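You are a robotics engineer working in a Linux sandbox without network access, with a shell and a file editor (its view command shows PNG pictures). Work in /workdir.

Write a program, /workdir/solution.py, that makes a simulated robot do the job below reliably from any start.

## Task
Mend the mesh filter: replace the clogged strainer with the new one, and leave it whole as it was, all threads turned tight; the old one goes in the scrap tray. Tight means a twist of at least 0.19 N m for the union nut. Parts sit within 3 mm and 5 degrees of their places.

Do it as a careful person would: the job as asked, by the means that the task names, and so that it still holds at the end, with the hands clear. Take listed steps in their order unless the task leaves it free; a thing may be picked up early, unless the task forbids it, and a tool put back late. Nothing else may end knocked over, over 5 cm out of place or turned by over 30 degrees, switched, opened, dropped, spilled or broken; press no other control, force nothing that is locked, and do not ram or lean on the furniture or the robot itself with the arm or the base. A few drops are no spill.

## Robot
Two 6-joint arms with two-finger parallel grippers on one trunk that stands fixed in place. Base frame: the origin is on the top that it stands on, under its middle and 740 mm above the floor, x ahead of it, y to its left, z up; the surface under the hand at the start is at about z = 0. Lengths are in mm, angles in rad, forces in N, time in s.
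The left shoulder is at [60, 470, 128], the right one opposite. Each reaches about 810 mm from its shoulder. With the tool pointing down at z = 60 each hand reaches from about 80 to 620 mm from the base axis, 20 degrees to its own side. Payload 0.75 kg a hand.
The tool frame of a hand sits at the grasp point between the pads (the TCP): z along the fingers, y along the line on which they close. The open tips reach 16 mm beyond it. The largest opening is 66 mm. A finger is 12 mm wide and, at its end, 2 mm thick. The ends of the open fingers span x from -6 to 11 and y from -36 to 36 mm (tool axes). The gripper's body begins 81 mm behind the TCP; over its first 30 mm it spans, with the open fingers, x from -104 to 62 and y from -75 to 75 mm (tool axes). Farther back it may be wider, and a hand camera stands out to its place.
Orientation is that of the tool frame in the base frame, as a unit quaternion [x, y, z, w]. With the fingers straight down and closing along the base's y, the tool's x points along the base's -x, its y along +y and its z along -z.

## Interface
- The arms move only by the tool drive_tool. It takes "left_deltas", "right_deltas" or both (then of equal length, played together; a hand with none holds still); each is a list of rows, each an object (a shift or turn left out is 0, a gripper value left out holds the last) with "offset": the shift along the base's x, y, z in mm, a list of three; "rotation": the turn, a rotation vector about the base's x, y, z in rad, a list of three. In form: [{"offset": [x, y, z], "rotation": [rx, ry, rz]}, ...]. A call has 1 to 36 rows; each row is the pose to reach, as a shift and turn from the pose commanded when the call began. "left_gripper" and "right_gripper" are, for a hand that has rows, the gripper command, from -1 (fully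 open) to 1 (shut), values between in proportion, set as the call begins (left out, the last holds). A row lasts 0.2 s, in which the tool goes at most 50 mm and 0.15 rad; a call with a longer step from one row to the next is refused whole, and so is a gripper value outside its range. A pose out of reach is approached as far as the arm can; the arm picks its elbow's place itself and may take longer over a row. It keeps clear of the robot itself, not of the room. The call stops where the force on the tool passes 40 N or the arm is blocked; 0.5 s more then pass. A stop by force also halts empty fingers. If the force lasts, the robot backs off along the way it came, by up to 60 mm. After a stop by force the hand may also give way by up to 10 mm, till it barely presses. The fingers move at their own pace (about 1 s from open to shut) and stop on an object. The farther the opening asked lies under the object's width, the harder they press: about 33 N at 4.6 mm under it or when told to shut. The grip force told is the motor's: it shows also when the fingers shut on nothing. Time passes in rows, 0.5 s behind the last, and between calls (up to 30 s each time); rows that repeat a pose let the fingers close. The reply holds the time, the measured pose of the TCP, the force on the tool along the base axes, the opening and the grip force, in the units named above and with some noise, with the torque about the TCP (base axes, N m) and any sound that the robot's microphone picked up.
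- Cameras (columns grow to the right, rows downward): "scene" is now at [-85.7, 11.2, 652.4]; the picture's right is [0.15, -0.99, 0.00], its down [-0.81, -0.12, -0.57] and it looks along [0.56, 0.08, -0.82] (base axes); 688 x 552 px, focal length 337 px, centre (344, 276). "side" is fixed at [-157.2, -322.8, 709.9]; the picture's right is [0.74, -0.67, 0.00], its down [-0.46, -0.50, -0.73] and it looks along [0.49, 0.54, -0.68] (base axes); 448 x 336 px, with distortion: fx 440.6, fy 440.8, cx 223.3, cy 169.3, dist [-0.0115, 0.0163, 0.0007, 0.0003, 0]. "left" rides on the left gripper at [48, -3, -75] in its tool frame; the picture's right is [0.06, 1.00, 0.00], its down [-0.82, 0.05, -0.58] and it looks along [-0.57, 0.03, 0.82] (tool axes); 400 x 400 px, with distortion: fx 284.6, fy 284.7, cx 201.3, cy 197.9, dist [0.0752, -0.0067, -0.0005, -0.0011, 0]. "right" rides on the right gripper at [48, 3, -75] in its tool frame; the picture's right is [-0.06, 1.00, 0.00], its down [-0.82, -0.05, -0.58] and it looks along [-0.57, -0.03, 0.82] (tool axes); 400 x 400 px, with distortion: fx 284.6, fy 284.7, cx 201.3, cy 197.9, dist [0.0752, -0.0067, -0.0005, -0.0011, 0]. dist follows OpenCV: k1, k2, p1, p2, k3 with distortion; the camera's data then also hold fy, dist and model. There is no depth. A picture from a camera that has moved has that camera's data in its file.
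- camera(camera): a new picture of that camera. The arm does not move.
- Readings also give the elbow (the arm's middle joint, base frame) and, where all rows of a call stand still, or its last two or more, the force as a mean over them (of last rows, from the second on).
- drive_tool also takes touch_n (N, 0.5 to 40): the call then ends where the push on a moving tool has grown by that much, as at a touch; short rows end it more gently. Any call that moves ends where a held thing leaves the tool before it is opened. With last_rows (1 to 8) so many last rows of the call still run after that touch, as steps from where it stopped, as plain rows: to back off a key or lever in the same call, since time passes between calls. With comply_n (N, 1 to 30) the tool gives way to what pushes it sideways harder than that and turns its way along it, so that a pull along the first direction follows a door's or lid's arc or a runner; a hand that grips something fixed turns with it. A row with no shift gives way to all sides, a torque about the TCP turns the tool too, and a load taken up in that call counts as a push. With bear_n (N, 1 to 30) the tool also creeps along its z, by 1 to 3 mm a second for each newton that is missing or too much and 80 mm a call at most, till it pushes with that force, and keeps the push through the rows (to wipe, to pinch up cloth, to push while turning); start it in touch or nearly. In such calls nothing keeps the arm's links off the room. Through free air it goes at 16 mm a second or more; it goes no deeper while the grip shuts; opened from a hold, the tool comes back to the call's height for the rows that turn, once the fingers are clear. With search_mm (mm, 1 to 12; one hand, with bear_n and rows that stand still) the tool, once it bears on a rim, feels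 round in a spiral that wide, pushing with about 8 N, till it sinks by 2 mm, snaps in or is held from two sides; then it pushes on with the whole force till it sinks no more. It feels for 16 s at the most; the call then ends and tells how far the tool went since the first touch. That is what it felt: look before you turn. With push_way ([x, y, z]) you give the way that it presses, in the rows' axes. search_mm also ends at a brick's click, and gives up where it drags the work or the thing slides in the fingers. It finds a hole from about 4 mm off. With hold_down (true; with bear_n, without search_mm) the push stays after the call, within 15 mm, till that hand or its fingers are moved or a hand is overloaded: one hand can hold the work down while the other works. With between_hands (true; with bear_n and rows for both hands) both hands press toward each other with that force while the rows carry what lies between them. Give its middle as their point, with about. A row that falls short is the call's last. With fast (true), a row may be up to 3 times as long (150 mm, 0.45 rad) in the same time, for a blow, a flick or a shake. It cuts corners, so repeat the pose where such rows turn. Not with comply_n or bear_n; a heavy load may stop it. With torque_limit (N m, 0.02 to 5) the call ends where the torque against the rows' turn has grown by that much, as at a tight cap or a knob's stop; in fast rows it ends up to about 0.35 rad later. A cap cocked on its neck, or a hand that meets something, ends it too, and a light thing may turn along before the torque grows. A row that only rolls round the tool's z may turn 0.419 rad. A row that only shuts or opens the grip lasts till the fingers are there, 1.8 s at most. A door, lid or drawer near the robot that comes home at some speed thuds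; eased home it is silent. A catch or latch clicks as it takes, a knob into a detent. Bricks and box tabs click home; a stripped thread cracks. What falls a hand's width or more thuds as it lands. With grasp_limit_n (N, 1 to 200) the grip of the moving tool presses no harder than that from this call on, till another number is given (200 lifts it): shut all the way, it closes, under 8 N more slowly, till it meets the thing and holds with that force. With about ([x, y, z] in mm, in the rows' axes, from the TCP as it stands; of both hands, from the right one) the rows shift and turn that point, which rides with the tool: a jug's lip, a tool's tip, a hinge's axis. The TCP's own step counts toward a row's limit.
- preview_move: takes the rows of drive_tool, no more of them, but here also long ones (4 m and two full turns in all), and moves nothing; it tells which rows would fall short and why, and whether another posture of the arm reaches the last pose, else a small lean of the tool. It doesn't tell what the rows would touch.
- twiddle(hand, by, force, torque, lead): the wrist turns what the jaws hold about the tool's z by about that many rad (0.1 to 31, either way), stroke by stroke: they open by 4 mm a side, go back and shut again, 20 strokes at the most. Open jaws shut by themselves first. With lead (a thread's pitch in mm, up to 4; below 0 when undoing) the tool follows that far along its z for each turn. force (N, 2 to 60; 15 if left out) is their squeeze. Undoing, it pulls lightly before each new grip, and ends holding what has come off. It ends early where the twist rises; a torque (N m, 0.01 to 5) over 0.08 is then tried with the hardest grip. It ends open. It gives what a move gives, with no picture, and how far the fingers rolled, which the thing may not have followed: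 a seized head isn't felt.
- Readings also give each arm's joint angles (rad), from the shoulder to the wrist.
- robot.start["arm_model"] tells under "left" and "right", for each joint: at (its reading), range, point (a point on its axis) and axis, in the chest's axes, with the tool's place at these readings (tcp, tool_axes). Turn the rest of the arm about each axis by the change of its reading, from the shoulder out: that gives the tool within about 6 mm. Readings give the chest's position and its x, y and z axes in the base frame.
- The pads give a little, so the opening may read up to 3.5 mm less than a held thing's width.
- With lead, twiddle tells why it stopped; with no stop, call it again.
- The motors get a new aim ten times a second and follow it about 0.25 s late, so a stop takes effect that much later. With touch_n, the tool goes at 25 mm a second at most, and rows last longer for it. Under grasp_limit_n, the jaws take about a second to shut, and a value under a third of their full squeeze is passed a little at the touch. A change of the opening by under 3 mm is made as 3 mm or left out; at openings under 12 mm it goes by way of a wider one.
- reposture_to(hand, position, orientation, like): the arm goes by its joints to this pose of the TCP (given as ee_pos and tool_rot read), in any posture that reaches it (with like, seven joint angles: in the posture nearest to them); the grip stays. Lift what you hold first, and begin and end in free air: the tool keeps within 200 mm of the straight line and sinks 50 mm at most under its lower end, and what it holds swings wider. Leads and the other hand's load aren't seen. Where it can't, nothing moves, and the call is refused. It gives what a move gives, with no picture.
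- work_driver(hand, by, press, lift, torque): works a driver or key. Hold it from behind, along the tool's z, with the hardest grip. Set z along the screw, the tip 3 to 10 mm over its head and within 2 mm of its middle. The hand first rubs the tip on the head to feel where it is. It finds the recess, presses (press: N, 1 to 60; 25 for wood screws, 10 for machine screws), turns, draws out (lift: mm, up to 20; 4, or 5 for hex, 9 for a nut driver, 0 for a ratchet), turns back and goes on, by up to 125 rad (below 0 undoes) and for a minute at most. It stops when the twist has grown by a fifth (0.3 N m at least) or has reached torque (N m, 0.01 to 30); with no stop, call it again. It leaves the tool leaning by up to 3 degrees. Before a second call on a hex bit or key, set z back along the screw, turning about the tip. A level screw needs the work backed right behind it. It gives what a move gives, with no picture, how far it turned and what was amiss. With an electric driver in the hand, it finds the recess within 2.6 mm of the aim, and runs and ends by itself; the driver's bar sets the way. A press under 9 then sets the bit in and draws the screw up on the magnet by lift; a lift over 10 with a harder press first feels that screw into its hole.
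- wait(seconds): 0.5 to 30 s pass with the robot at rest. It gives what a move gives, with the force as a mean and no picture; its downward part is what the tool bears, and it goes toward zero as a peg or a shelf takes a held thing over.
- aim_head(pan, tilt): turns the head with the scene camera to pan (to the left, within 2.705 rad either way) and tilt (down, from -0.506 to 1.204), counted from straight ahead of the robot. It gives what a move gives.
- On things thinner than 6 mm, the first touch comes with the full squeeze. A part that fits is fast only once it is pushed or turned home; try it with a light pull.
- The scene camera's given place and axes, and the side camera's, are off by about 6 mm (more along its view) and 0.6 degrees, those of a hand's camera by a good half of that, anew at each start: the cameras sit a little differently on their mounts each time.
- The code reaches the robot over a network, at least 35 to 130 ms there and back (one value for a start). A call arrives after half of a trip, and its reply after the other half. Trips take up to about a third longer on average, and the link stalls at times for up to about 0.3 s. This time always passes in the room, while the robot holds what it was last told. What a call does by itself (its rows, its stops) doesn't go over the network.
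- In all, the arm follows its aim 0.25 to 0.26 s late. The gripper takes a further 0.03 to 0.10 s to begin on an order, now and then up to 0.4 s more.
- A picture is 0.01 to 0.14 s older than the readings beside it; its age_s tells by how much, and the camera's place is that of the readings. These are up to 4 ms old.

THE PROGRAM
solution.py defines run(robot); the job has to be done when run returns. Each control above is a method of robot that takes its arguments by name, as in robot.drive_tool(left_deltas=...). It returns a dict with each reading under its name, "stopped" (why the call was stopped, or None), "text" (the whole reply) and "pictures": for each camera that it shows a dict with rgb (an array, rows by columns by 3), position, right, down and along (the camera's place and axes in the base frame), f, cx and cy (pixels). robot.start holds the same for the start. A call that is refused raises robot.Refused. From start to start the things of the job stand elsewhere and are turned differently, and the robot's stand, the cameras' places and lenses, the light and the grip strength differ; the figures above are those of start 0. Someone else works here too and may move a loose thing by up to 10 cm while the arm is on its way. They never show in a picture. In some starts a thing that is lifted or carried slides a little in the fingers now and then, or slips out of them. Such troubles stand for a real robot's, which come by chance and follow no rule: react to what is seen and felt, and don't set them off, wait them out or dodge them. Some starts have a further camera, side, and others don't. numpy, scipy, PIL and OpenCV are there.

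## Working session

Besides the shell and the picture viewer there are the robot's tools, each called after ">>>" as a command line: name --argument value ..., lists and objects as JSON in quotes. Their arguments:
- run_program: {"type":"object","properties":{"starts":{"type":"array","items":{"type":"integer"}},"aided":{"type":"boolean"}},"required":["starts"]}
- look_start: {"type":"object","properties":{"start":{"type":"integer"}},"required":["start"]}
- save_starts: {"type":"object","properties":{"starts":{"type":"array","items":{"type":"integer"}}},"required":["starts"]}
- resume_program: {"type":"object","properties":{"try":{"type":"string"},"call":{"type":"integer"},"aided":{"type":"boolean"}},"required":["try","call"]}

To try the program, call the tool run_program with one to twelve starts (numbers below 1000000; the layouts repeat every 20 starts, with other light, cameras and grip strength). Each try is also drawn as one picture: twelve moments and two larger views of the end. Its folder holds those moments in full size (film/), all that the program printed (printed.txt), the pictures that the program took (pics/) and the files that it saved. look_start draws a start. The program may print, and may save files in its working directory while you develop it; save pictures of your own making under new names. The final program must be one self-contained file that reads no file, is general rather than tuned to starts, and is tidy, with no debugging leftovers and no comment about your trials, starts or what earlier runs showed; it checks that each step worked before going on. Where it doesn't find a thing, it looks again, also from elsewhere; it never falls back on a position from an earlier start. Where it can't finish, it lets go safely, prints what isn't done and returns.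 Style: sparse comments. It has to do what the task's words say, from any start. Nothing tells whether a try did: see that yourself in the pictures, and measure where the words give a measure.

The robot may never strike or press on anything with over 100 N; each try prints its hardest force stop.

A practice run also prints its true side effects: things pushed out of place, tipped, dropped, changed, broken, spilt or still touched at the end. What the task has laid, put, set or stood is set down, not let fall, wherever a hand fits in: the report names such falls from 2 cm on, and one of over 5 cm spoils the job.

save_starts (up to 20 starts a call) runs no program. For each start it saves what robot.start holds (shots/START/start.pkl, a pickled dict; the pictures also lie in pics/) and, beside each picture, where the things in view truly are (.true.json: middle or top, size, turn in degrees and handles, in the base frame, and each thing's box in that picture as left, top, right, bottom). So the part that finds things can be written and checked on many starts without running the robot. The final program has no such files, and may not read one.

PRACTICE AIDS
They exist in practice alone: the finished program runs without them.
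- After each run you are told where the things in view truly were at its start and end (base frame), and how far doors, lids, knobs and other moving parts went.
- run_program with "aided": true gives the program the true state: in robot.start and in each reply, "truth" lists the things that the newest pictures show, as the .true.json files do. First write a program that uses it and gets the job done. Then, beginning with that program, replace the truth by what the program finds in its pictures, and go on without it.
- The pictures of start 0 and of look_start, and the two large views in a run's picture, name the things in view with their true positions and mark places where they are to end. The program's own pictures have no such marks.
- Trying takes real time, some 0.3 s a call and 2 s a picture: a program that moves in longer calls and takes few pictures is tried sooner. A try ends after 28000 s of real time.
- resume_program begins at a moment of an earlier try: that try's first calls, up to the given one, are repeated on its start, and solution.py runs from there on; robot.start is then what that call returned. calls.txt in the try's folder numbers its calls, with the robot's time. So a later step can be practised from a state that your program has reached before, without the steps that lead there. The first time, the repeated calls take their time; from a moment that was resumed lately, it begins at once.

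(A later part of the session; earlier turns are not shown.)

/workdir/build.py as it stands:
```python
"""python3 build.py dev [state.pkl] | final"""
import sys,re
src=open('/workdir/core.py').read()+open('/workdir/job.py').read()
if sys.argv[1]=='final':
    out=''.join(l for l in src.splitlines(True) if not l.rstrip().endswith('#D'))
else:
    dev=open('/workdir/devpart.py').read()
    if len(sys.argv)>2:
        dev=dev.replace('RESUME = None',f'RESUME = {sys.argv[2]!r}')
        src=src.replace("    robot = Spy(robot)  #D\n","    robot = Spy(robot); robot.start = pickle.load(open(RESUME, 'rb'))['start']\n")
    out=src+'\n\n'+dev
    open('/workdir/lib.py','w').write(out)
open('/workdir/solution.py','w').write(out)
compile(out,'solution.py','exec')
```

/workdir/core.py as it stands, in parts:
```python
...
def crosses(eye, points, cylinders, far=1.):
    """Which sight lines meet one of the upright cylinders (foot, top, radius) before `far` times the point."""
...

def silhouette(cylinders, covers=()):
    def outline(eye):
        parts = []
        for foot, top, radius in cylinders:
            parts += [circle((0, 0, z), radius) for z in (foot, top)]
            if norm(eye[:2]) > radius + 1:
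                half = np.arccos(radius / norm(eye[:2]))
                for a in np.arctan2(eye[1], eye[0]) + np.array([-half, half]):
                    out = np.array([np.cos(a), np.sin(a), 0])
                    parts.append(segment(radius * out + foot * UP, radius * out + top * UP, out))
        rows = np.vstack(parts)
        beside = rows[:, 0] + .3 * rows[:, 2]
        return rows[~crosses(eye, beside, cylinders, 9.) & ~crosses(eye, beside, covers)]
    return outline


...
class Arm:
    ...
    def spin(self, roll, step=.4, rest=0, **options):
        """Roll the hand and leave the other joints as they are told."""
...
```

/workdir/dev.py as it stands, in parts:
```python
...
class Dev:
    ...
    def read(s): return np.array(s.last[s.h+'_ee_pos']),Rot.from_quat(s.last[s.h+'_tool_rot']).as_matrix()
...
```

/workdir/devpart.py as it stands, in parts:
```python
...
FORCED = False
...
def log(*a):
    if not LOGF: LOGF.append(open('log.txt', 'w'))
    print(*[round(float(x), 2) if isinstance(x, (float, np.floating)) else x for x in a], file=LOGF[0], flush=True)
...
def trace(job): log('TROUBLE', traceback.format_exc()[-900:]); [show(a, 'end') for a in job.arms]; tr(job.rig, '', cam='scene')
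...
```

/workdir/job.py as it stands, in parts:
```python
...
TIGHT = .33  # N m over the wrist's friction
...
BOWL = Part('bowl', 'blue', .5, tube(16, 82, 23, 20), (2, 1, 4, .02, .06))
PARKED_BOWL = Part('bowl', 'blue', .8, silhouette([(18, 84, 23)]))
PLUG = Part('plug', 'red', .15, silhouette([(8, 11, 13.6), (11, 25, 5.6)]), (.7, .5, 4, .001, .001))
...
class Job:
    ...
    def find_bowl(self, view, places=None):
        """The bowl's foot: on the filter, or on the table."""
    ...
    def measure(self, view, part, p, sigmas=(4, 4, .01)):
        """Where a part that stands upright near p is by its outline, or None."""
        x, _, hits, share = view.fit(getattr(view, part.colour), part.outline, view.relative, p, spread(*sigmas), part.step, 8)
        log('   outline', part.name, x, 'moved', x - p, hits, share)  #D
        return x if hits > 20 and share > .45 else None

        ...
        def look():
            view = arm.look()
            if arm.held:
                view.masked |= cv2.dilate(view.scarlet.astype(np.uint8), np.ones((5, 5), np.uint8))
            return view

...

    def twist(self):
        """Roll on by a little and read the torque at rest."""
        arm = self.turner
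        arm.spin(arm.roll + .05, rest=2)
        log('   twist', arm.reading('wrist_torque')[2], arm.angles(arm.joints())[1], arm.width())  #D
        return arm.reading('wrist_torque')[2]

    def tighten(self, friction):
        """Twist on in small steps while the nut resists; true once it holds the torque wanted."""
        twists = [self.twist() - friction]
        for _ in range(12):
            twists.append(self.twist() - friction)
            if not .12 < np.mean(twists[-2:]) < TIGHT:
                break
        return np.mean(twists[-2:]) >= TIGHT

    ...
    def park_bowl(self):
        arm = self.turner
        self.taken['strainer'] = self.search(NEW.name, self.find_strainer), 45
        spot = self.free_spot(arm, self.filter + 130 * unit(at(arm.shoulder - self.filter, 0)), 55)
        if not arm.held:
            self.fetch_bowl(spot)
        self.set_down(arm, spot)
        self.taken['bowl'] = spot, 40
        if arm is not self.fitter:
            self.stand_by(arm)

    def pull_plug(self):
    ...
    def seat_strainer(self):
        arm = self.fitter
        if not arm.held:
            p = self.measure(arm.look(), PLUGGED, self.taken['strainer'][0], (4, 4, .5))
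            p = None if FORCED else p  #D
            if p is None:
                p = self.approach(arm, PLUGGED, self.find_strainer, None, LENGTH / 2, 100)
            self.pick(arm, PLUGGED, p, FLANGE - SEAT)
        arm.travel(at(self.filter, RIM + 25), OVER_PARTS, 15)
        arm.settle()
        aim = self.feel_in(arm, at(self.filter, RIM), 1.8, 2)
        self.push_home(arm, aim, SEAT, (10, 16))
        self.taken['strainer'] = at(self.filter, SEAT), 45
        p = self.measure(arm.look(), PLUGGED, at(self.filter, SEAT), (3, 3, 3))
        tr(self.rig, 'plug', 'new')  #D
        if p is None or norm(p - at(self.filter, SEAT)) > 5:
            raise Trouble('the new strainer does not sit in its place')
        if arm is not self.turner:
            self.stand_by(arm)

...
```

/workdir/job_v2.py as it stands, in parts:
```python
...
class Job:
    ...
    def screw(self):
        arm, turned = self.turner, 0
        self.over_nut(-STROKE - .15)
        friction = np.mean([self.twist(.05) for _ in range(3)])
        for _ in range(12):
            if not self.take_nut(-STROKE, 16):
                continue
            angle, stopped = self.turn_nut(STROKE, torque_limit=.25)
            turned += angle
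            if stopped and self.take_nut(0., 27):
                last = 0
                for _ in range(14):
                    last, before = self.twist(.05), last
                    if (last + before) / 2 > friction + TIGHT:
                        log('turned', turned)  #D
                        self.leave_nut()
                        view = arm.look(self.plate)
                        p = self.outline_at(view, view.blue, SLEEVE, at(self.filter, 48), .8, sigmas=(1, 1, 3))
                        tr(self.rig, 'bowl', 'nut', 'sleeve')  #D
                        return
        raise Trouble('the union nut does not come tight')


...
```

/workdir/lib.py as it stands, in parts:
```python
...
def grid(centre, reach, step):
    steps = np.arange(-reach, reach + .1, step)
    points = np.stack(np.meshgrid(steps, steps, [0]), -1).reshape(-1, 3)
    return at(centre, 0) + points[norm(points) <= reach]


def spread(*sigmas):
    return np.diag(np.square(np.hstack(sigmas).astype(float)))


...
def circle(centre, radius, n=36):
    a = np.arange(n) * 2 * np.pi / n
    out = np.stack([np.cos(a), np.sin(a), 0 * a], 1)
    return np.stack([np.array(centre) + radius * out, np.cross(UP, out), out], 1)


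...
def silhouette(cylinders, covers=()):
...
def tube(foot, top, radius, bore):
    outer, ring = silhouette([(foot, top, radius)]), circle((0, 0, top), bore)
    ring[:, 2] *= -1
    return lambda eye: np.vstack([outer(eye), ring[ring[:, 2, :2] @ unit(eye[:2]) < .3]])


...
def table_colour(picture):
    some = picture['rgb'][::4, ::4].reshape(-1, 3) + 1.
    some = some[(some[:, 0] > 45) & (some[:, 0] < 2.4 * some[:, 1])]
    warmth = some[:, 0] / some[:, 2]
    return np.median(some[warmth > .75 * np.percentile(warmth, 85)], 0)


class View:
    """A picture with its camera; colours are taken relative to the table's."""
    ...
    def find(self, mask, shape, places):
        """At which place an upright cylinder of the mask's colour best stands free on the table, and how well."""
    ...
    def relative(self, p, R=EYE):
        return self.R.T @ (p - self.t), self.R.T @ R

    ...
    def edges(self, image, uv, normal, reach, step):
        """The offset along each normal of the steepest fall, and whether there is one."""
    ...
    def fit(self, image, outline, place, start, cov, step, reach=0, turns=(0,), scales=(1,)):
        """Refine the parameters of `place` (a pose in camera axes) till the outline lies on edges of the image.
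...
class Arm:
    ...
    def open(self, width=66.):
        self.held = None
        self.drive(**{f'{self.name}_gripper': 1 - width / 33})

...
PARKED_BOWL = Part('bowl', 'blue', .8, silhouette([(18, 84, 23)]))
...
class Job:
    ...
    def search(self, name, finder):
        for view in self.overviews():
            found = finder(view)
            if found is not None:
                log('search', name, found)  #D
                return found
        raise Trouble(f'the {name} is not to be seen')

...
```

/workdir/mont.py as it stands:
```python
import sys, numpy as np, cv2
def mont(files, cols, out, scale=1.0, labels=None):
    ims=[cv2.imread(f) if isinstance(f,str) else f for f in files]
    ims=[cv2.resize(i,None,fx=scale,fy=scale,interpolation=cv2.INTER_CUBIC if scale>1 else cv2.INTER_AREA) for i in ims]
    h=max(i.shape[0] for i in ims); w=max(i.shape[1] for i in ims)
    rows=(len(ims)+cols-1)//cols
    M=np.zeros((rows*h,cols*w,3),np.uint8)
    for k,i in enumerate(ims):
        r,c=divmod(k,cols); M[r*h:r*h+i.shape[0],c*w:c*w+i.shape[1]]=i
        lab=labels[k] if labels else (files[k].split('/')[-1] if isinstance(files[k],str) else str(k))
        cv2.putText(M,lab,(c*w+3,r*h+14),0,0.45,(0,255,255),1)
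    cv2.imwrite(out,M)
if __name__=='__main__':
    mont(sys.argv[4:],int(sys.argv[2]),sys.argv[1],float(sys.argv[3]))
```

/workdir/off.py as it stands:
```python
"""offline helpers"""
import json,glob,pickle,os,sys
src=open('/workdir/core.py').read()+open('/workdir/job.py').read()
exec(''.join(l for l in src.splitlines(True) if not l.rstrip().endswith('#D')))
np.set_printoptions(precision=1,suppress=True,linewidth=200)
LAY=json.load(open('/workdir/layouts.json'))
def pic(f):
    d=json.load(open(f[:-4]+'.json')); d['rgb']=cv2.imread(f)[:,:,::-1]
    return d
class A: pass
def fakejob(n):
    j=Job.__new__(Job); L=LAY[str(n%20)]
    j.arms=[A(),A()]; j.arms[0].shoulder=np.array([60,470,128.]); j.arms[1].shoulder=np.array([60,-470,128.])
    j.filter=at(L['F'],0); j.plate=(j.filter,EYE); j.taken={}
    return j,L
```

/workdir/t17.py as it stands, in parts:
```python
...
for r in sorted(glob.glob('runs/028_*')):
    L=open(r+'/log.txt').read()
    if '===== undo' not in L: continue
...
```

View /workdir/v/m509.png

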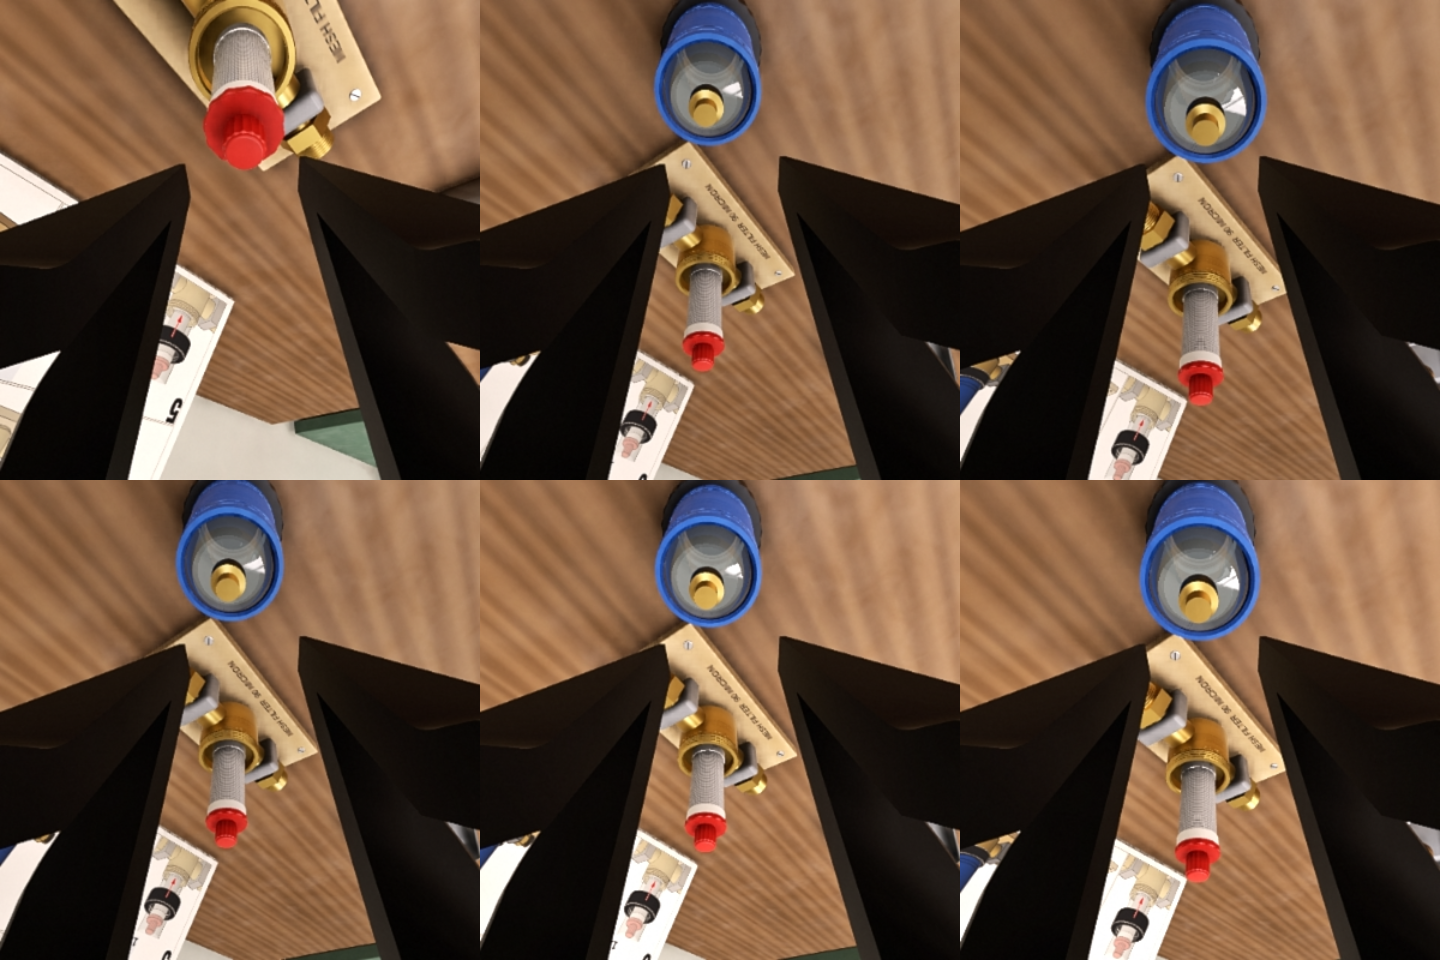

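```bash
cd /workdir && cat > t25.py <<'E'
from off import *
import re
from mont import mont
tests={'cur':(PARKED_BOWL.outline,.8)}
def upper(z):
    o=silhouette([(18,84,23)])
    return lambda eye:(lambda r:r[r[:,0,2]>z])(o(eye))
tests['cur.5']=(PARKED_BOWL.outline,.5)
tests['up45']=(upper(45),.8); tests['up45.5']=(upper(45),.5); tests['up60']=(upper(60),.8)
tests['tube']=(tube(18,84,23,20),.5)
ims=[]
for r in sorted(glob.glob('runs/02[678]_*')):
    L=open(r+'/log.txt').read()
    if '===== put the bowl' not in L: continue
    part=L[L.index('===== put the bowl'):]
    m=re.search(r'outline bowl \[([^\]]*)\].* (\d+) ([\d.]+)\n',part); p=np.array([float(x) for x in m.group(1).split()])
    side='right' if re.search(r'touch .*\] r \[',part) else 'left'
    files=sorted(glob.glob(r+'/pics/*.png'))
    sc=[i for i,f in enumerate(files) if 'scene' in f][-1]
    table=table_colour(pic(f'{r}/pics/000_{side}.png'))
    for f in files[sc+1:sc+3]:
        v=View(pic(f),table)
        q,s=v.find(v.grey,(20,84,23,14),grid(p,60,2))
        out=f'{f[5:].ljust(36)} run {m.group(3)} '
        for k,(o,st) in tests.items():
            x,_,h,sh=v.fit(v.blue,o,v.relative,q,spread(4,4,6),st,8)
            out+=f'| {k} {h} {sh:.2f} {x-q} '
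        print(out)
        if len(ims)<6 and ('509' in r or '516' in r or '028_start401' in r):
            x,_,h,sh=v.fit(v.blue,tests['cur'][0],v.relative,q,spread(4,4,6),.8,8)
            pose=v.relative(x); rows=tests['cur'][0](-pose[0]@pose[1]); uv,n=v.trace(rows,pose)
            off,good=v.edges(v.blue,uv,n,2,.8)
            im=cv2.resize(cv2.imread(f)[:200,100:300],None,fx=2.5,fy=2.5,interpolation=cv2.INTER_CUBIC)
            for u,g,o_ in zip(uv,good,off): cv2.circle(im,tuple(np.rint((u-(100,0)+.5)*2.5).astype(int)),2,(0,255,0) if g and abs(o_)<.9 else (0,255,255) if g else (0,0,255),-1)
            ims.append(im)
mont(ims,3,'v/pb.png')
E
python3 t25.py | sed 's/\[ */[/g; s/  */ /g' | cut -c1-230 | awk 'NR%3==0 || /509|516/'
```

```text
026_start211/pics/252_left.png run 0.7 | cur 47 0.56 [-1.2 2.8 6.1] | cur.5 47 0.56 [-1.2 2.8 6.1] | up45 43 0.86 [-1.2 2.7 6. ] | up45.5 43 0.86 [-1.2 2.7 6. ] | up60 39 0.97 [-1.3 2.9 6.2] | tube 61 0.58 [-1.1 2.7 5.8] 
026_start218/pics/254_left.png run 0.77 | cur 63 0.76 [0.4 -1.1 -2.8] | cur.5 64 0.77 [0.4 -1.1 -2.8] | up45 45 0.90 [0.5 -1.3 -3. ] | up45.5 45 0.90 [0.5 -1.3 -3. ] | up60 40 1.00 [0.4 -1.2 -3. ] | tube 83 0.79 [0.5 -1.3 -3. ] 
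026_start305/pics/234_right.png run 0.74 | cur 32 0.39 [-1.8 -2.9 2.9] | cur.5 41 0.49 [-1.9 -3.1 3.1] | up45 31 0.62 [-1.8 -2.9 2.9] | up45.5 31 0.62 [-1.8 -2.9 2.9] | up60 31 0.78 [-1.9 -3. 3. ] | tube 52 0.50 [-1.2 -2.3 1.1] 
026_start309/pics/251_right.png run 0.73 | cur 48 0.57 [-1.2 -1.9 3.7] | cur.5 52 0.62 [-1.3 -2. 4. ] | up45 43 0.86 [-1.9 -2.5 5. ] | up45.5 43 0.86 [-1.9 -2.5 5. ] | up60 39 0.97 [-1.9 -2.6 5.1] | tube 60 0.57 [-1.8 -2.6 4.8] 
026_start314/pics/237_right.png run 0.52 | cur 41 0.49 [-3.2 0.4 0.3] | cur.5 48 0.57 [-3.2 0.5 0.1] | up45 42 0.82 [-3.3 0.2 0.5] | up45.5 46 0.90 [-3.2 0.4 0.3] | up60 36 0.88 [-3.3 0.2 0.6] | tube 67 0.64 [-3.1 0.6 -0.2] 
026_start315/pics/244_right.png run 0.62 | cur 46 0.55 [1.2 0. 0.1] | cur.5 48 0.57 [1.2 0.1 0.1] | up45 43 0.84 [1.1 -0.1 0.3] | up45.5 43 0.84 [1.1 -0.1 0.3] | up60 38 0.93 [1. -0.2 0.5] | tube 66 0.63 [1.2 0.2 -0.2] 
026_start319/pics/247_right.png run 0.65 | cur 52 0.62 [0.2 1.9 6. ] | cur.5 51 0.61 [0.2 1.5 6.7] | up45 44 0.85 [0.5 2.5 4.7] | up45.5 44 0.85 [0.5 2.5 4.7] | up60 39 0.93 [0.4 2.5 4.9] | tube 52 0.49 [0.4 2.5 4.8] 
027_start313/pics/268_right.png run 0.64 | cur 42 0.52 [-0.7 -4.4 9.6] | cur.5 45 0.54 [-0.5 -4.2 9.3] | up45 38 0.75 [-0.7 -4.4 9.6] | up45.5 38 0.75 [-0.7 -4.4 9.6] | up60 37 0.90 [-0.7 -4.4 9.6] | tube 54 0.52 [-0.6 -4.4 9.5] 
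027_start402/pics/262_right.png run 0.71 | cur 57 0.74 [-1. -2.3 1.1] | cur.5 63 0.81 [-1. -2.3 1.1] | up45 42 0.88 [-1.3 -2.7 1.5] | up45.5 43 0.90 [-1.3 -2.6 1.5] | up60 36 0.95 [-1.4 -2.8 1.7] | tube 82 0.83 [-1.1 -2.3 0.9] 
027_start405/pics/256_right.png run 0.62 | cur 32 0.38 [1.1 -3. 6.6] | cur.5 40 0.48 [1.1 -2.7 6.3] | up45 30 0.59 [1.1 -3. 6.6] | up45.5 31 0.61 [1.1 -3. 6.7] | up60 30 0.73 [1.1 -3. 6.6] | tube 48 0.46 [1.2 -2.8 6.3] 
027_start407/pics/261_right.png run 0.61 | cur 51 0.61 [-0.7 -1.2 4.1] | cur.5 53 0.64 [-0.7 -1.1 4. ] | up45 40 0.80 [-0.9 -1.3 4.3] | up45.5 42 0.84 [-0.8 -1.1 4.1] | up60 36 0.90 [-0.8 -1.2 4.2] | tube 69 0.66 [-0.5 -0.7 3.3] 
027_start408/pics/255_right.png run 0.82 | cur 37 0.44 [-1.6 -1.7 5.4] | cur.5 39 0.46 [-1.6 -1.9 5.6] | up45 34 0.67 [-1.6 -1.8 5.4] | up45.5 34 0.67 [-1.6 -1.8 5.4] | up60 33 0.80 [-1.6 -1.8 5.4] | tube 54 0.51 [-0.9 -1.2 3.9] 
027_start411/pics/264_left.png run 0.61 | cur 42 0.54 [-1.1 3.2 4.9] | cur.5 42 0.54 [-1.1 3.2 4.9] | up45 41 0.80 [-1.1 3.1 4.9] | up45.5 41 0.80 [-1.1 3.1 4.9] | up60 37 0.90 [-1.1 3.2 5. ] | tube 54 0.55 [-0.9 3. 4.5] 
027_start417/pics/261_right.png run 0.68 | cur 49 0.58 [-0.2 -0.1 4.1] | cur.5 49 0.58 [-0.2 -0.1 4.1] | up45 44 0.86 [-0.1 0.1 3.8] | up45.5 44 0.86 [-0.1 0.1 3.8] | up60 40 0.98 [-0.1 0. 4. ] | tube 60 0.57 [-0.1 0. 3.9] 
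028_start303/pics/234_right.png run 0.68 | cur 50 0.63 [-1.6 -2.4 9.4] | cur.5 56 0.71 [-1.6 -2.4 9.4] | up45 46 0.88 [-1.6 -2.5 9.4] | up45.5 46 0.88 [-1.6 -2.5 9.4] | up60 42 1.00 [-1.6 -2.5 9.4] | tube 66 0.65 [-1.4 -2.3 9. ] 
028_start313/pics/240_right.png run 0.65 | cur 40 0.50 [-1.2 -5.2 9.8] | cur.5 29 0.35 [1.1 -2.8 4. ] | up45 40 0.78 [-1.1 -5.2 9.7] | up45.5 38 0.75 [-1.1 -5.2 9.7] | up60 38 0.93 [-1.1 -5.2 9.8] | tube 55 0.54 [-1. -5.1 9.6] 
028_start406/pics/250_right.png run 0.6 | cur 41 0.49 [0.7 -0.9 1.1] | cur.5 50 0.60 [0.5 -1. 1.5] | up45 40 0.78 [0.7 -0.9 1. ] | up45.5 43 0.84 [0.5 -1. 1.4] | up60 37 0.90 [0.6 -1. 1.2] | tube 58 0.55 [1.2 -0.3 -0.2] 
028_start504/pics/253_right.png run 0.69 | cur 44 0.75 [-5.3 -8.3 7.4] | cur.5 29 0.45 [-4.6 -3.9 2. ] | up45 43 0.88 [-5.3 -8.3 7.4] | up45.5 43 0.88 [-5.3 -8.3 7.4] | up60 38 0.97 [-5.3 -8.3 7.4] | tube 34 0.40 [-4.5 -3.8 1.8] 
028_start509/pics/251_right.png run 0.47 | cur 37 0.46 [-1.5 -1.6 6.8] | cur.5 46 0.57 [-1.2 -1.3 6.1] | up45 36 0.71 [-1.6 -1.7 7. ] | up45.5 36 0.71 [-1.6 -1.7 7. ] | up60 36 0.88 [-1.6 -1.7 7. ] | tube 62 0.61 [-1.3 -1.4 6.2] 
028_start509/pics/256_right.png run 0.47 | cur 41 0.53 [-2.1 -2.3 6.3] | cur.5 45 0.58 [-2. -2.2 6.2] | up45 38 0.75 [-2.1 -2.4 6.5] | up45.5 38 0.75 [-2.1 -2.4 6.5] | up60 38 0.93 [-2.2 -2.5 6.7] | tube 61 0.61 [-2.1 -2.2 6.1] 
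028_start511/pics/240_left.png run 0.69 | cur 45 0.55 [-0.5 1.8 1.7] | cur.5 45 0.55 [-0.5 1.8 1.7] | up45 42 0.84 [-0.5 1.7 1.6] | up45.5 42 0.84 [-0.5 1.7 1.6] | up60 37 0.93 [-0.5 1.8 1.7] | tube 56 0.54 [-0.5 1.8 1.6] 
028_start515/pics/230_right.png run 0.63 | cur 48 0.58 [0.1 0.4 2.1] | cur.5 46 0.55 [-0.1 0.1 2.7] | up45 38 0.76 [-0.4 -0.2 3.3] | up45.5 38 0.76 [-0.4 -0.2 3.3] | up60 36 0.90 [-0.4 -0.2 3.3] | tube 64 0.61 [-0.1 0.2 2.4] 
028_start516/pics/249_right.png run 0.46 | cur 44 0.52 [1. -0.5 2.8] | cur.5 48 0.57 [1.1 -0.4 2.5] | up45 38 0.75 [1. -0.4 2.7] | up45.5 43 0.84 [1.1 -0.3 2.4] | up60 36 0.88 [1. -0.5 2.8] | tube 61 0.58 [1.3 -0.3 2.1] 
028_start516/pics/252_right.png run 0.46 | cur 38 0.46 [0.1 -0. 2.9] | cur.5 38 0.46 [0.1 -0. 2.9] | up45 35 0.69 [0.2 0.2 2.6] | up45.5 35 0.69 [0.2 0.2 2.6] | up60 34 0.83 [0.1 0.1 2.7] | tube 50 0.48 [0.3 0.2 2.4] 
```

View /workdir/v/pb.png

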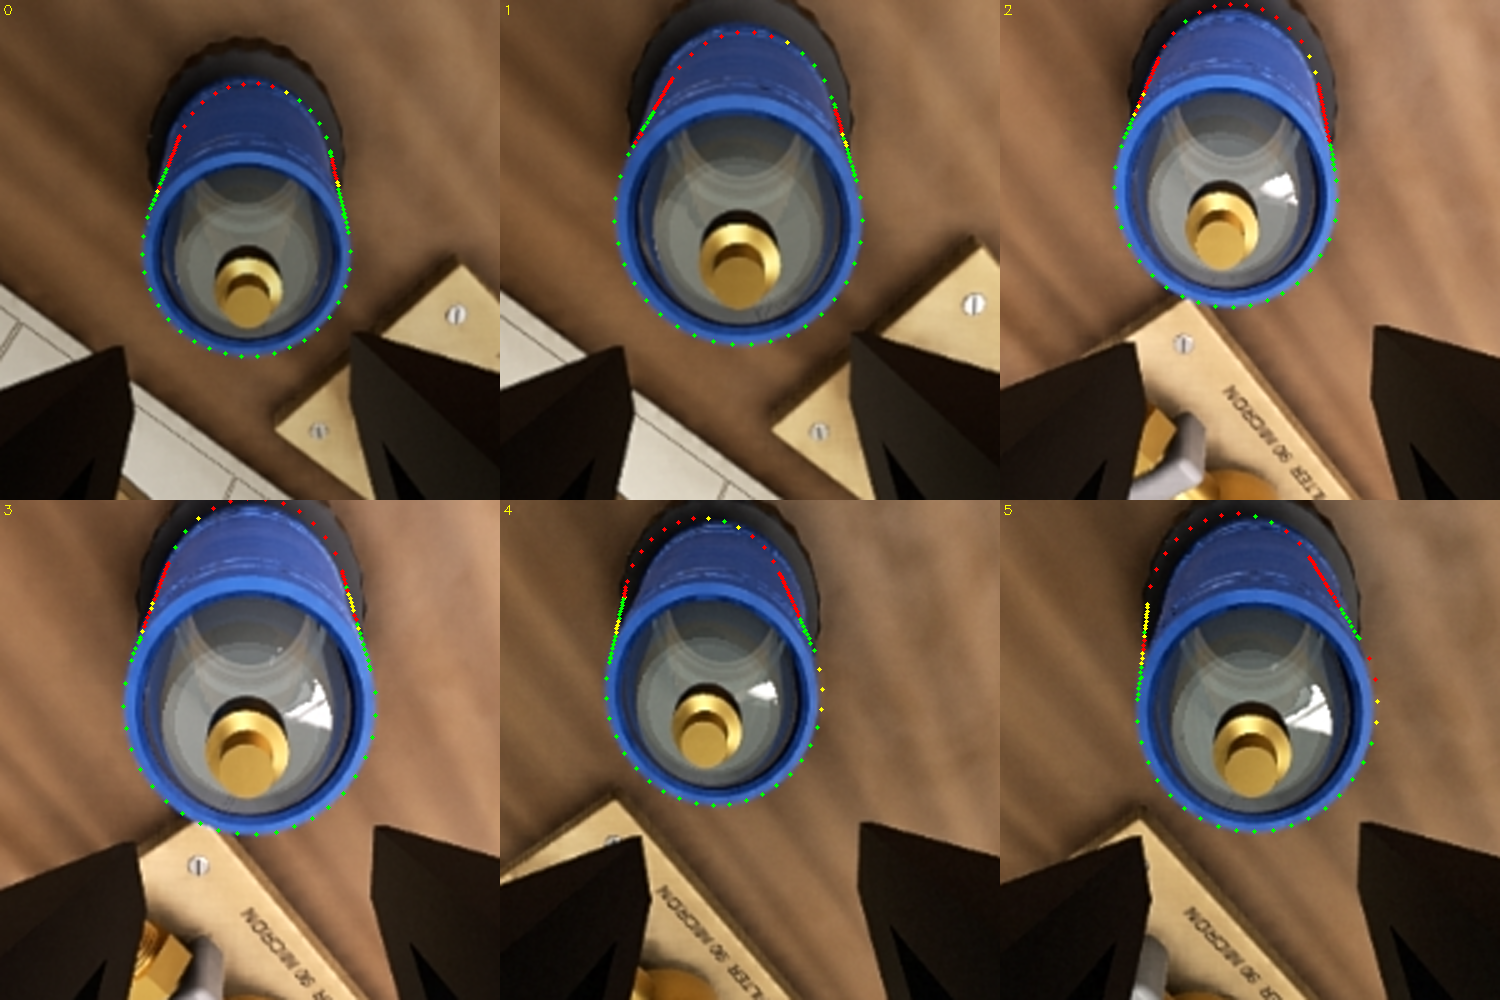

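```bash
cd /workdir && cp core.py core_v6.py && cp job.py job_v6.py && python3 - <<'E'
s=open('core.py').read()
s=s.replace("""def silhouette(cylinders, covers=()):""","""def silhouette(cylinders, above=-1.):""")
s=s.replace("""        beside = rows[:, 0] + .3 * rows[:, 2]
        return rows[~crosses(eye, beside, cylinders, 9.) & ~crosses(eye, beside, covers)]""","""        return rows[~crosses(eye, rows[:, 0] + .3 * rows[:, 2], cylinders, 9.) & (rows[:, 0, 2] > above)]""")
open('core.py','w').write(s)
s=open('job.py').read()
s=s.replace("silhouette([(18, 84, 23)]))","silhouette([(18, 84, 23)], above=52))")
open('job.py','w').write(s)
E
grep -n "silhouette(" core.py job.py
python3 - <<'E'
import re,glob,collections,numpy as np
D=collections.defaultdict(list)
for r in sorted(glob.glob('/workdir/runs/02[678]_*')):
    step=''
    for l in open(r+'/log.txt'):
        if l.startswith('====='): step=' '.join(l.split()[1:4])
        m=re.match(r'\s+outline ([a-z ]+) \[.* (\d+) ([\d.]+)$',l)
        if m: D['outline '+m.group(1)+' @'+step].append((float(m.group(3)),int(m.group(2)),r[-12:]))
        m=re.match(r'\d+ follow ([a-z ]+) foot.* (\d+) ([\d.]+) w',l)
        if m: D['follow '+m.group(1)+' @'+step].append((float(m.group(3)),int(m.group(2)),r[-12:]))
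        m=re.match(r'\s+(plate|fingers) (\d+) ([\d.]+)',l)
        if m: D[m.group(1)+' @'+step].append((float(m.group(3)),int(m.group(2)),r[-12:]))
        m=re.match(r'\s+(strainer|bowl|tray) \[[^\]]*\] ([\d.]+)',l)
        if m: D['find '+m.group(1)+' @'+step].append((float(m.group(2)),0,r[-12:]))
for k,v in D.items():
    v.sort(); print(k.ljust(50),len(v),'med',v[len(v)//2][:2],'minhits',min(x[1] for x in v),'low',v[:4])
E
```

```text
core.py:87:def silhouette(cylinders, above=-1.):
core.py:103:    outer, ring = silhouette([(foot, top, radius)]), circle((0, 0, top), bore)
job.py:14:PARKED_BOWL = Part('bowl', 'blue', .8, silhouette([(18, 84, 23)], above=52))
job.py:15:PLUG = Part('plug', 'red', .15, silhouette([(8, 11, 13.6), (11, 25, 5.6)]), (.7, .5, 4, .001, .001))
job.py:16:PLUGGED = PLUG._replace(name='plugged strainer', outline=silhouette([(62, 65, 13.6), (65, 79, 5.6)]))
job.py:17:NEW = Part('new strainer', 'pale', .3, silhouette([(0, 7, 13), (7, 55, 12.4), (55, 62, 13)]))
find tray @find the parts                          39 med (1.0, 0) minhits 0 low [(1.0, 0, '026_start204'), (1.0, 0, '026_start211'), (1.0, 0, '026_start218'), (1.0, 0, '026_start303')]
find strainer @find the parts                      39 med (1.0, 0) minhits 0 low [(0.92, 0, '026_start309'), (0.92, 0, '026_start313'), (0.92, 0, '026_start314'), (0.92, 0, '027_start313')]
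fingers @find the parts                            381 med (0.92, 67) minhits 33 low [(0.45, 33, '026_start319'), (0.48, 34, '028_start313'), (0.48, 34, '028_start313'), (0.56, 40, '026_start313')]
plate @find the parts                              623 med (0.94, 83) minhits 0 low [(0.0, 0, '027_start401'), (0.0, 0, '027_start401'), (0.09, 12, '027_start401'), (0.15, 19, '027_start401')]
plate @undo the union                              38 med (0.96, 65) minhits 52 low [(0.91, 52, '027_start411'), (0.91, 70, '026_start312'), (0.91, 72, '028_start507'), (0.92, 70, '027_start407')]
find strainer @set the bowl                        36 med (0.96, 0) minhits 0 low [(0.25, 0, '026_start312'), (0.79, 0, '026_start314'), (0.88, 0, '026_start309'), (0.88, 0, '026_start313')]
plate @set the bowl                                35 med (0.98, 46) minhits 26 low [(0.9, 26, '027_start400'), (0.9, 47, '026_start303'), (0.92, 46, '028_start303'), (0.93, 54, '026_start316')]
follow bowl @set the bowl                          35 med (0.67, 60) minhits 55 low [(0.6, 55, '028_start516'), (0.6, 56, '028_start406'), (0.61, 55, '028_start401'), (0.61, 57, '027_start406')]
plate @take out the                                35 med (0.96, 49) minhits 11 low [(0.84, 21, '026_start211'), (0.85, 22, '027_start411'), (0.86, 18, '028_start518'), (0.89, 24, '027_start418')]
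follow plugged strainer @take out the              39 med (0.88, 29) minhits 22 low [(0.59, 22, '026_start303'), (0.71, 27, '027_start406'), (0.74, 31, '028_start518'), (0.75, 30, '026_start218')]
find tray @lay the clogged                         34 med (1.0, 0) minhits 0 low [(1.0, 0, '026_start204'), (1.0, 0, '026_start211'), (1.0, 0, '026_start218'), (1.0, 0, '026_start303')]
find strainer @plug the new                        70 med (0.96, 0) minhits 0 low [(0.67, 0, '026_start303'), (0.75, 0, '026_start303'), (0.79, 0, '027_start417'), (0.83, 0, '026_start204')]
outline new strainer @plug the new                 68 med (0.82, 51) minhits 33 low [(0.6, 33, '026_start211'), (0.62, 45, '026_start319'), (0.65, 39, '028_start518'), (0.66, 49, '027_start406')]
follow plug @plug the new                          36 med (0.83, 30) minhits 25 low [(0.68, 28, '026_start303'), (0.72, 29, '026_start218'), (0.74, 25, '026_start305'), (0.74, 29, '028_start511')]
outline plugged strainer @seat the new             90 med (0.93, 51) minhits 39 low [(0.67, 39, '026_start218'), (0.68, 42, '028_start518'), (0.71, 44, '027_start418'), (0.73, 48, '027_start418')]
follow plugged strainer @seat the new              34 med (0.88, 28) minhits 25 low [(0.72, 31, '028_start518'), (0.75, 27, '026_start303'), (0.76, 28, '027_start405'), (0.76, 28, '027_start406')]
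find bowl @put the bowl                            76 med (1.0, 0) minhits 0 low [(0.79, 0, '028_start516'), (0.92, 0, '028_start401'), (0.96, 0, '026_start211'), (0.96, 0, '026_start303')]
outline bowl @put the bowl                         75 med (0.65, 50) minhits 32 low [(0.41, 32, '028_start509'), (0.44, 35, '028_start509'), (0.45, 37, '028_start516'), (0.46, 37, '028_start509')]
follow bowl @put the bowl                          71 med (0.64, 58) minhits 45 low [(0.5, 45, '027_start411'), (0.54, 48, '027_start411'), (0.57, 51, '028_start401'), (0.57, 51, '028_start406')]
plate @tighten the union                           68 med (0.93, 37) minhits 26 low [(0.81, 48, '027_start406'), (0.81, 48, '028_start406'), (0.84, 51, '027_start408'), (0.84, 51, '027_start410')]
outline bowl @tighten the union                    34 med (0.66, 40) minhits 34 low [(0.53, 38, '026_start309'), (0.55, 39, '026_start204'), (0.57, 40, '028_start516'), (0.59, 36, '027_start406')]
find strainer @seat the new                        29 med (0.96, 0) minhits 0 low [(0.33, 0, '027_start417'), (0.38, 0, '027_start418'), (0.42, 0, '027_start406'), (0.62, 0, '027_start313')]
```

```bash
cd /workdir && grep -n -B8 -A6 "TROUBLE" runs/026_start319/log.txt | cut -c1-170 | head -40; echo; grep -h "follow" runs/028_*/log.txt | sed 's/  */ /g' | awk '{$1="";print}' | cut -c9-90 | sort | awk 'NR%2==0'
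```

```text
111-   bowl on filter 0.0
112-   bowl [ 171.58 -192.48    0.  ] 1.0 1.0
113-   outline bowl [ 172.4  -191.81    0.  ] moved [0.82 0.68 0.  ] 55 0.65
114-   outline bowl [ 172.35 -192.04    0.  ] moved [-0.05 -0.24  0.  ] 48 0.59
115-      rehearse [-0.53 -0.18  0.11]
116-205 touch [ 172.35 -192.04   92.5 ] r [ 173.12 -191.23   93.57] tilt [ 0. -0.] F [-0.2  0.4 11.9] Tz 0.07 w 18.7
117-206 pinch r [ 172.3  -190.77   94.18] tilt [0. 0.] F [-0.6 -2.  14.6] Tz -0.05 w 12.9
118-   # 208 drive_tool stopped in row 5 (right hand): the held thing left the tool; the commanded pose is now the measured one
119:TROUBLE Traceback (most recent call last):
120-  File "solution.py", line 1140, in run
121-    step()
122-    ~~~~^^
123-  File "solution.py", line 1102, in return_bowl
124-    arm.travel(at(self.filter, OVER_PARTS), OVER_PARTS, 15)
125-    ~~~~~~~~~~^^^^^^^^^^^^^^^^^^^^^^^^^^^^^^^^^^^^^^^^^^^^^

bowl foot [ 0.09 0.03 -0.06] tilt [-0.69 -0.03] 61 0.66 w 12.7
bowl foot [ 0.19 0.17 -0.06] tilt [-0.4 -0.08] 54 0.6 w 12.7
bowl foot [ 0.37 -0.33 0.19] tilt [-0.11 -0.18] 61 0.69 w 12.5
bowl foot [ 0.54 0.23 -0.09] tilt [-0.47 -0.32] 55 0.6 w 12.4
bowl foot [ 0.69 -0.41 0.09] tilt [ 0.78 -0.45] 55 0.6 w 12.6
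bowl foot [ 0.91 1.45 -0.93] tilt [-0.68 -0.63] 60 0.67 w 12.5
bowl foot [ 1.25 0.06 -0.7 ] tilt [ 0.23 -1.19] 58 0.64 w 12.6
bowl foot [ 1.33 0.74 -1.1 ] tilt [-0.2 -0.63] 64 0.74 w 12.5
bowl foot [ 1.77 0.01 -0.01] tilt [ 0.11 -0.75] 61 0.69 w 12.5
bowl foot [ 2.15 0.3 -0.34] tilt [-0.28 -0.86] 57 0.64 w 12.4
bowl foot [ 2.22 -1.3 -0.94] tilt [ 0.97 -0.74] 57 0.62 w 12.6
bowl foot [ 2.48 0.12 -0.7 ] tilt [-0.13 -1.1 ] 56 0.6 w 12.5
bowl foot [-0.05 0.18 0.06] tilt [0.86 0.01] 55 0.6 w 12.6
bowl foot [-0.07 -0.05 0.18] tilt [-0.4 -0.01] 58 0.65 w 12.5
bowl foot [0.01 0.22 0.22] tilt [-0.22 -0.09] 53 0.6 w 12.5
bowl foot [0.81 0.03 0.15] tilt [-0.11 -0.54] 52 0.59 w 12.6
bowl foot [1.52 0.71 0.44] tilt [-0.57 -0.08] 57 0.63 w 12.6
bowl foot [1.92 0.09 0.58] tilt [-0.2 -1.18] 55 0.61 w 12.6
plug foot [ 0.01 -0. -0.27] tilt [ 0. -0.] 28 0.8 w 12.5
plug foot [ 0.06 -0.01 -0.08] tilt [ 0. -0.] 32 0.89 w 12.6
plug foot [ 0.13 -0.07 -0.23] tilt [-0. -0.] 27 0.75 w 12.5
plug foot [ 0.22 -0.01 -0.3 ] tilt [0. 0.] 29 0.81 w 12.5
plug foot [ 0.28 -0.08 -0.44] tilt [0. 0.] 35 1.0 w 12.4
plug foot [ 0.39 -0.1 -0.75] tilt [-0. -0.] 32 1.0 w 12.5
plugged strainer foot [ 0.06 0.01 -0.71] tilt [0. 0.] 31 0.76 w 12.6
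plugged strainer foot [ 0.14 -0.02 -0.18] tilt [0. 0.] 27 0.77 w 12.5
plugged strainer foot [ 0.36 -0.09 -1.69] tilt [0. 0.] 31 0.74 w 12.3
plugged strainer foot [ 0.53 -0.07 -0.32] tilt [-0. -0.] 33 0.94 w 12.6
plugged strainer foot [ 0.76 -0.13 -0.27] tilt [0. 0.] 31 0.78 w 12.6
plugged strainer foot [ 0.98 -0.01 -1.28] tilt [0. 0.] 29 0.97 w 12.5
plugged strainer foot [ 1.15 -0.19 -1.34] tilt [0. 0.] 31 0.72 w 12.6
plugged strainer foot [ 1.32 0.01 -1.92] tilt [-0. 0.] 25 0.86 w 12.6
plugged strainer foot [ 1.45 -0.18 -0.96] tilt [ 0.01 -0. ] 27 0.77 w 12.5
plugged strainer foot [ 2.27 -0.08 -1.17] tilt [0. 0.] 27 0.96 w 12.5
plugged strainer foot [-0.57 -0.09 -0.64] tilt [0. 0.] 29 0.78 w 12.6
plugged strainer foot [0.09 0.05 1.08] tilt [-0. 0.] 31 0.97 w 12.6
```

```bash
cd /workdir && python3 - <<'E'
s=open('job.py').read()
s=s.replace('''    def twist(self):
        """Roll on by a little and read the torque at rest."""
        arm = self.turner
        arm.spin(arm.roll + .05, rest=2)''','''    def twist(self, by=.05):
        """Roll on by a little and read the torque at rest."""
        arm = self.turner
        arm.spin(arm.roll + by, rest=2)''')
s=s.replace('''        for _ in range(12):
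            twists.append(self.twist() - friction)''','''        for _ in range(14):
            twists.append(self.twist(.05 if twists[-1] < .8 * TIGHT else .025) - friction)''')
s=s.replace('''        self.taken['bowl'] = spot, 40
        if arm is not self.fitter:''','''        self.taken['bowl'] = spot, 40
        if self.measure(arm.look(), PARKED_BOWL, spot) is None:
            self.search(BOWL.name, lambda view: self.find_bowl(view, grid(spot, 100, 4)))
        if arm is not self.fitter:''')
s=s.replace("            p = None if FORCED else p  #D\n","")
open('job.py','w').write(s)
s=open('core.py').read()
if not s.startswith('"""'):
    s='''"""Replace the mesh filter's strainer: open the filter, move the plug to the new strainer, and close it tight."""
'''+s
open('core.py','w').write(s)
E
python3 build.py dev; python3 -m pyflakes --version 2>&1 | head -1; grep -h twist runs/02[5678]_*/log.txt | awk '{print $2}' | sort -n | tail -12 | tr '\n' ' '
```

```text
python3.13: No module named pyflakes
0.57 0.57 0.64 0.64 0.64 0.65 0.66 0.67 0.69 0.71 0.71 0.73 
```

```bash
cd /workdir && python3 - <<'E'
s=open('job.py').read()
s=s.replace('''        self.taken['bowl'] = spot, 40
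        if self.measure(arm.look(), PARKED_BOWL, spot) is None:
            self.search(BOWL.name, lambda view: self.find_bowl(view, grid(spot, 100, 4)))
''','''        p = self.measure(arm.look(), PARKED_BOWL, spot)
        self.taken['bowl'] = self.search(BOWL.name, self.find_bowl) if p is None else p, 40
''')
open('job.py','w').write(s)
E
python3 build.py dev; grep -n -A14 "def park_bowl" job.py
```

```text
393:    def park_bowl(self):
394-        arm = self.turner
395-        self.taken['strainer'] = self.search(NEW.name, self.find_strainer), 45
396-        spot = self.free_spot(arm, self.filter + 130 * unit(at(arm.shoulder - self.filter, 0)), 55)
397-        if not arm.held:
398-            self.fetch_bowl(spot)
399-        self.set_down(arm, spot)
400-        p = self.measure(arm.look(), PARKED_BOWL, spot)
401-        self.taken['bowl'] = self.search(BOWL.name, self.find_bowl) if p is None else p, 40
402-        if arm is not self.fitter:
403-            self.stand_by(arm)
404-
405-    def pull_plug(self):
406-        """Hold the strainer with the helping hand and draw the plug out of it, a little harder each time."""
407-        arm, helper = self.fitter, self.helper
```

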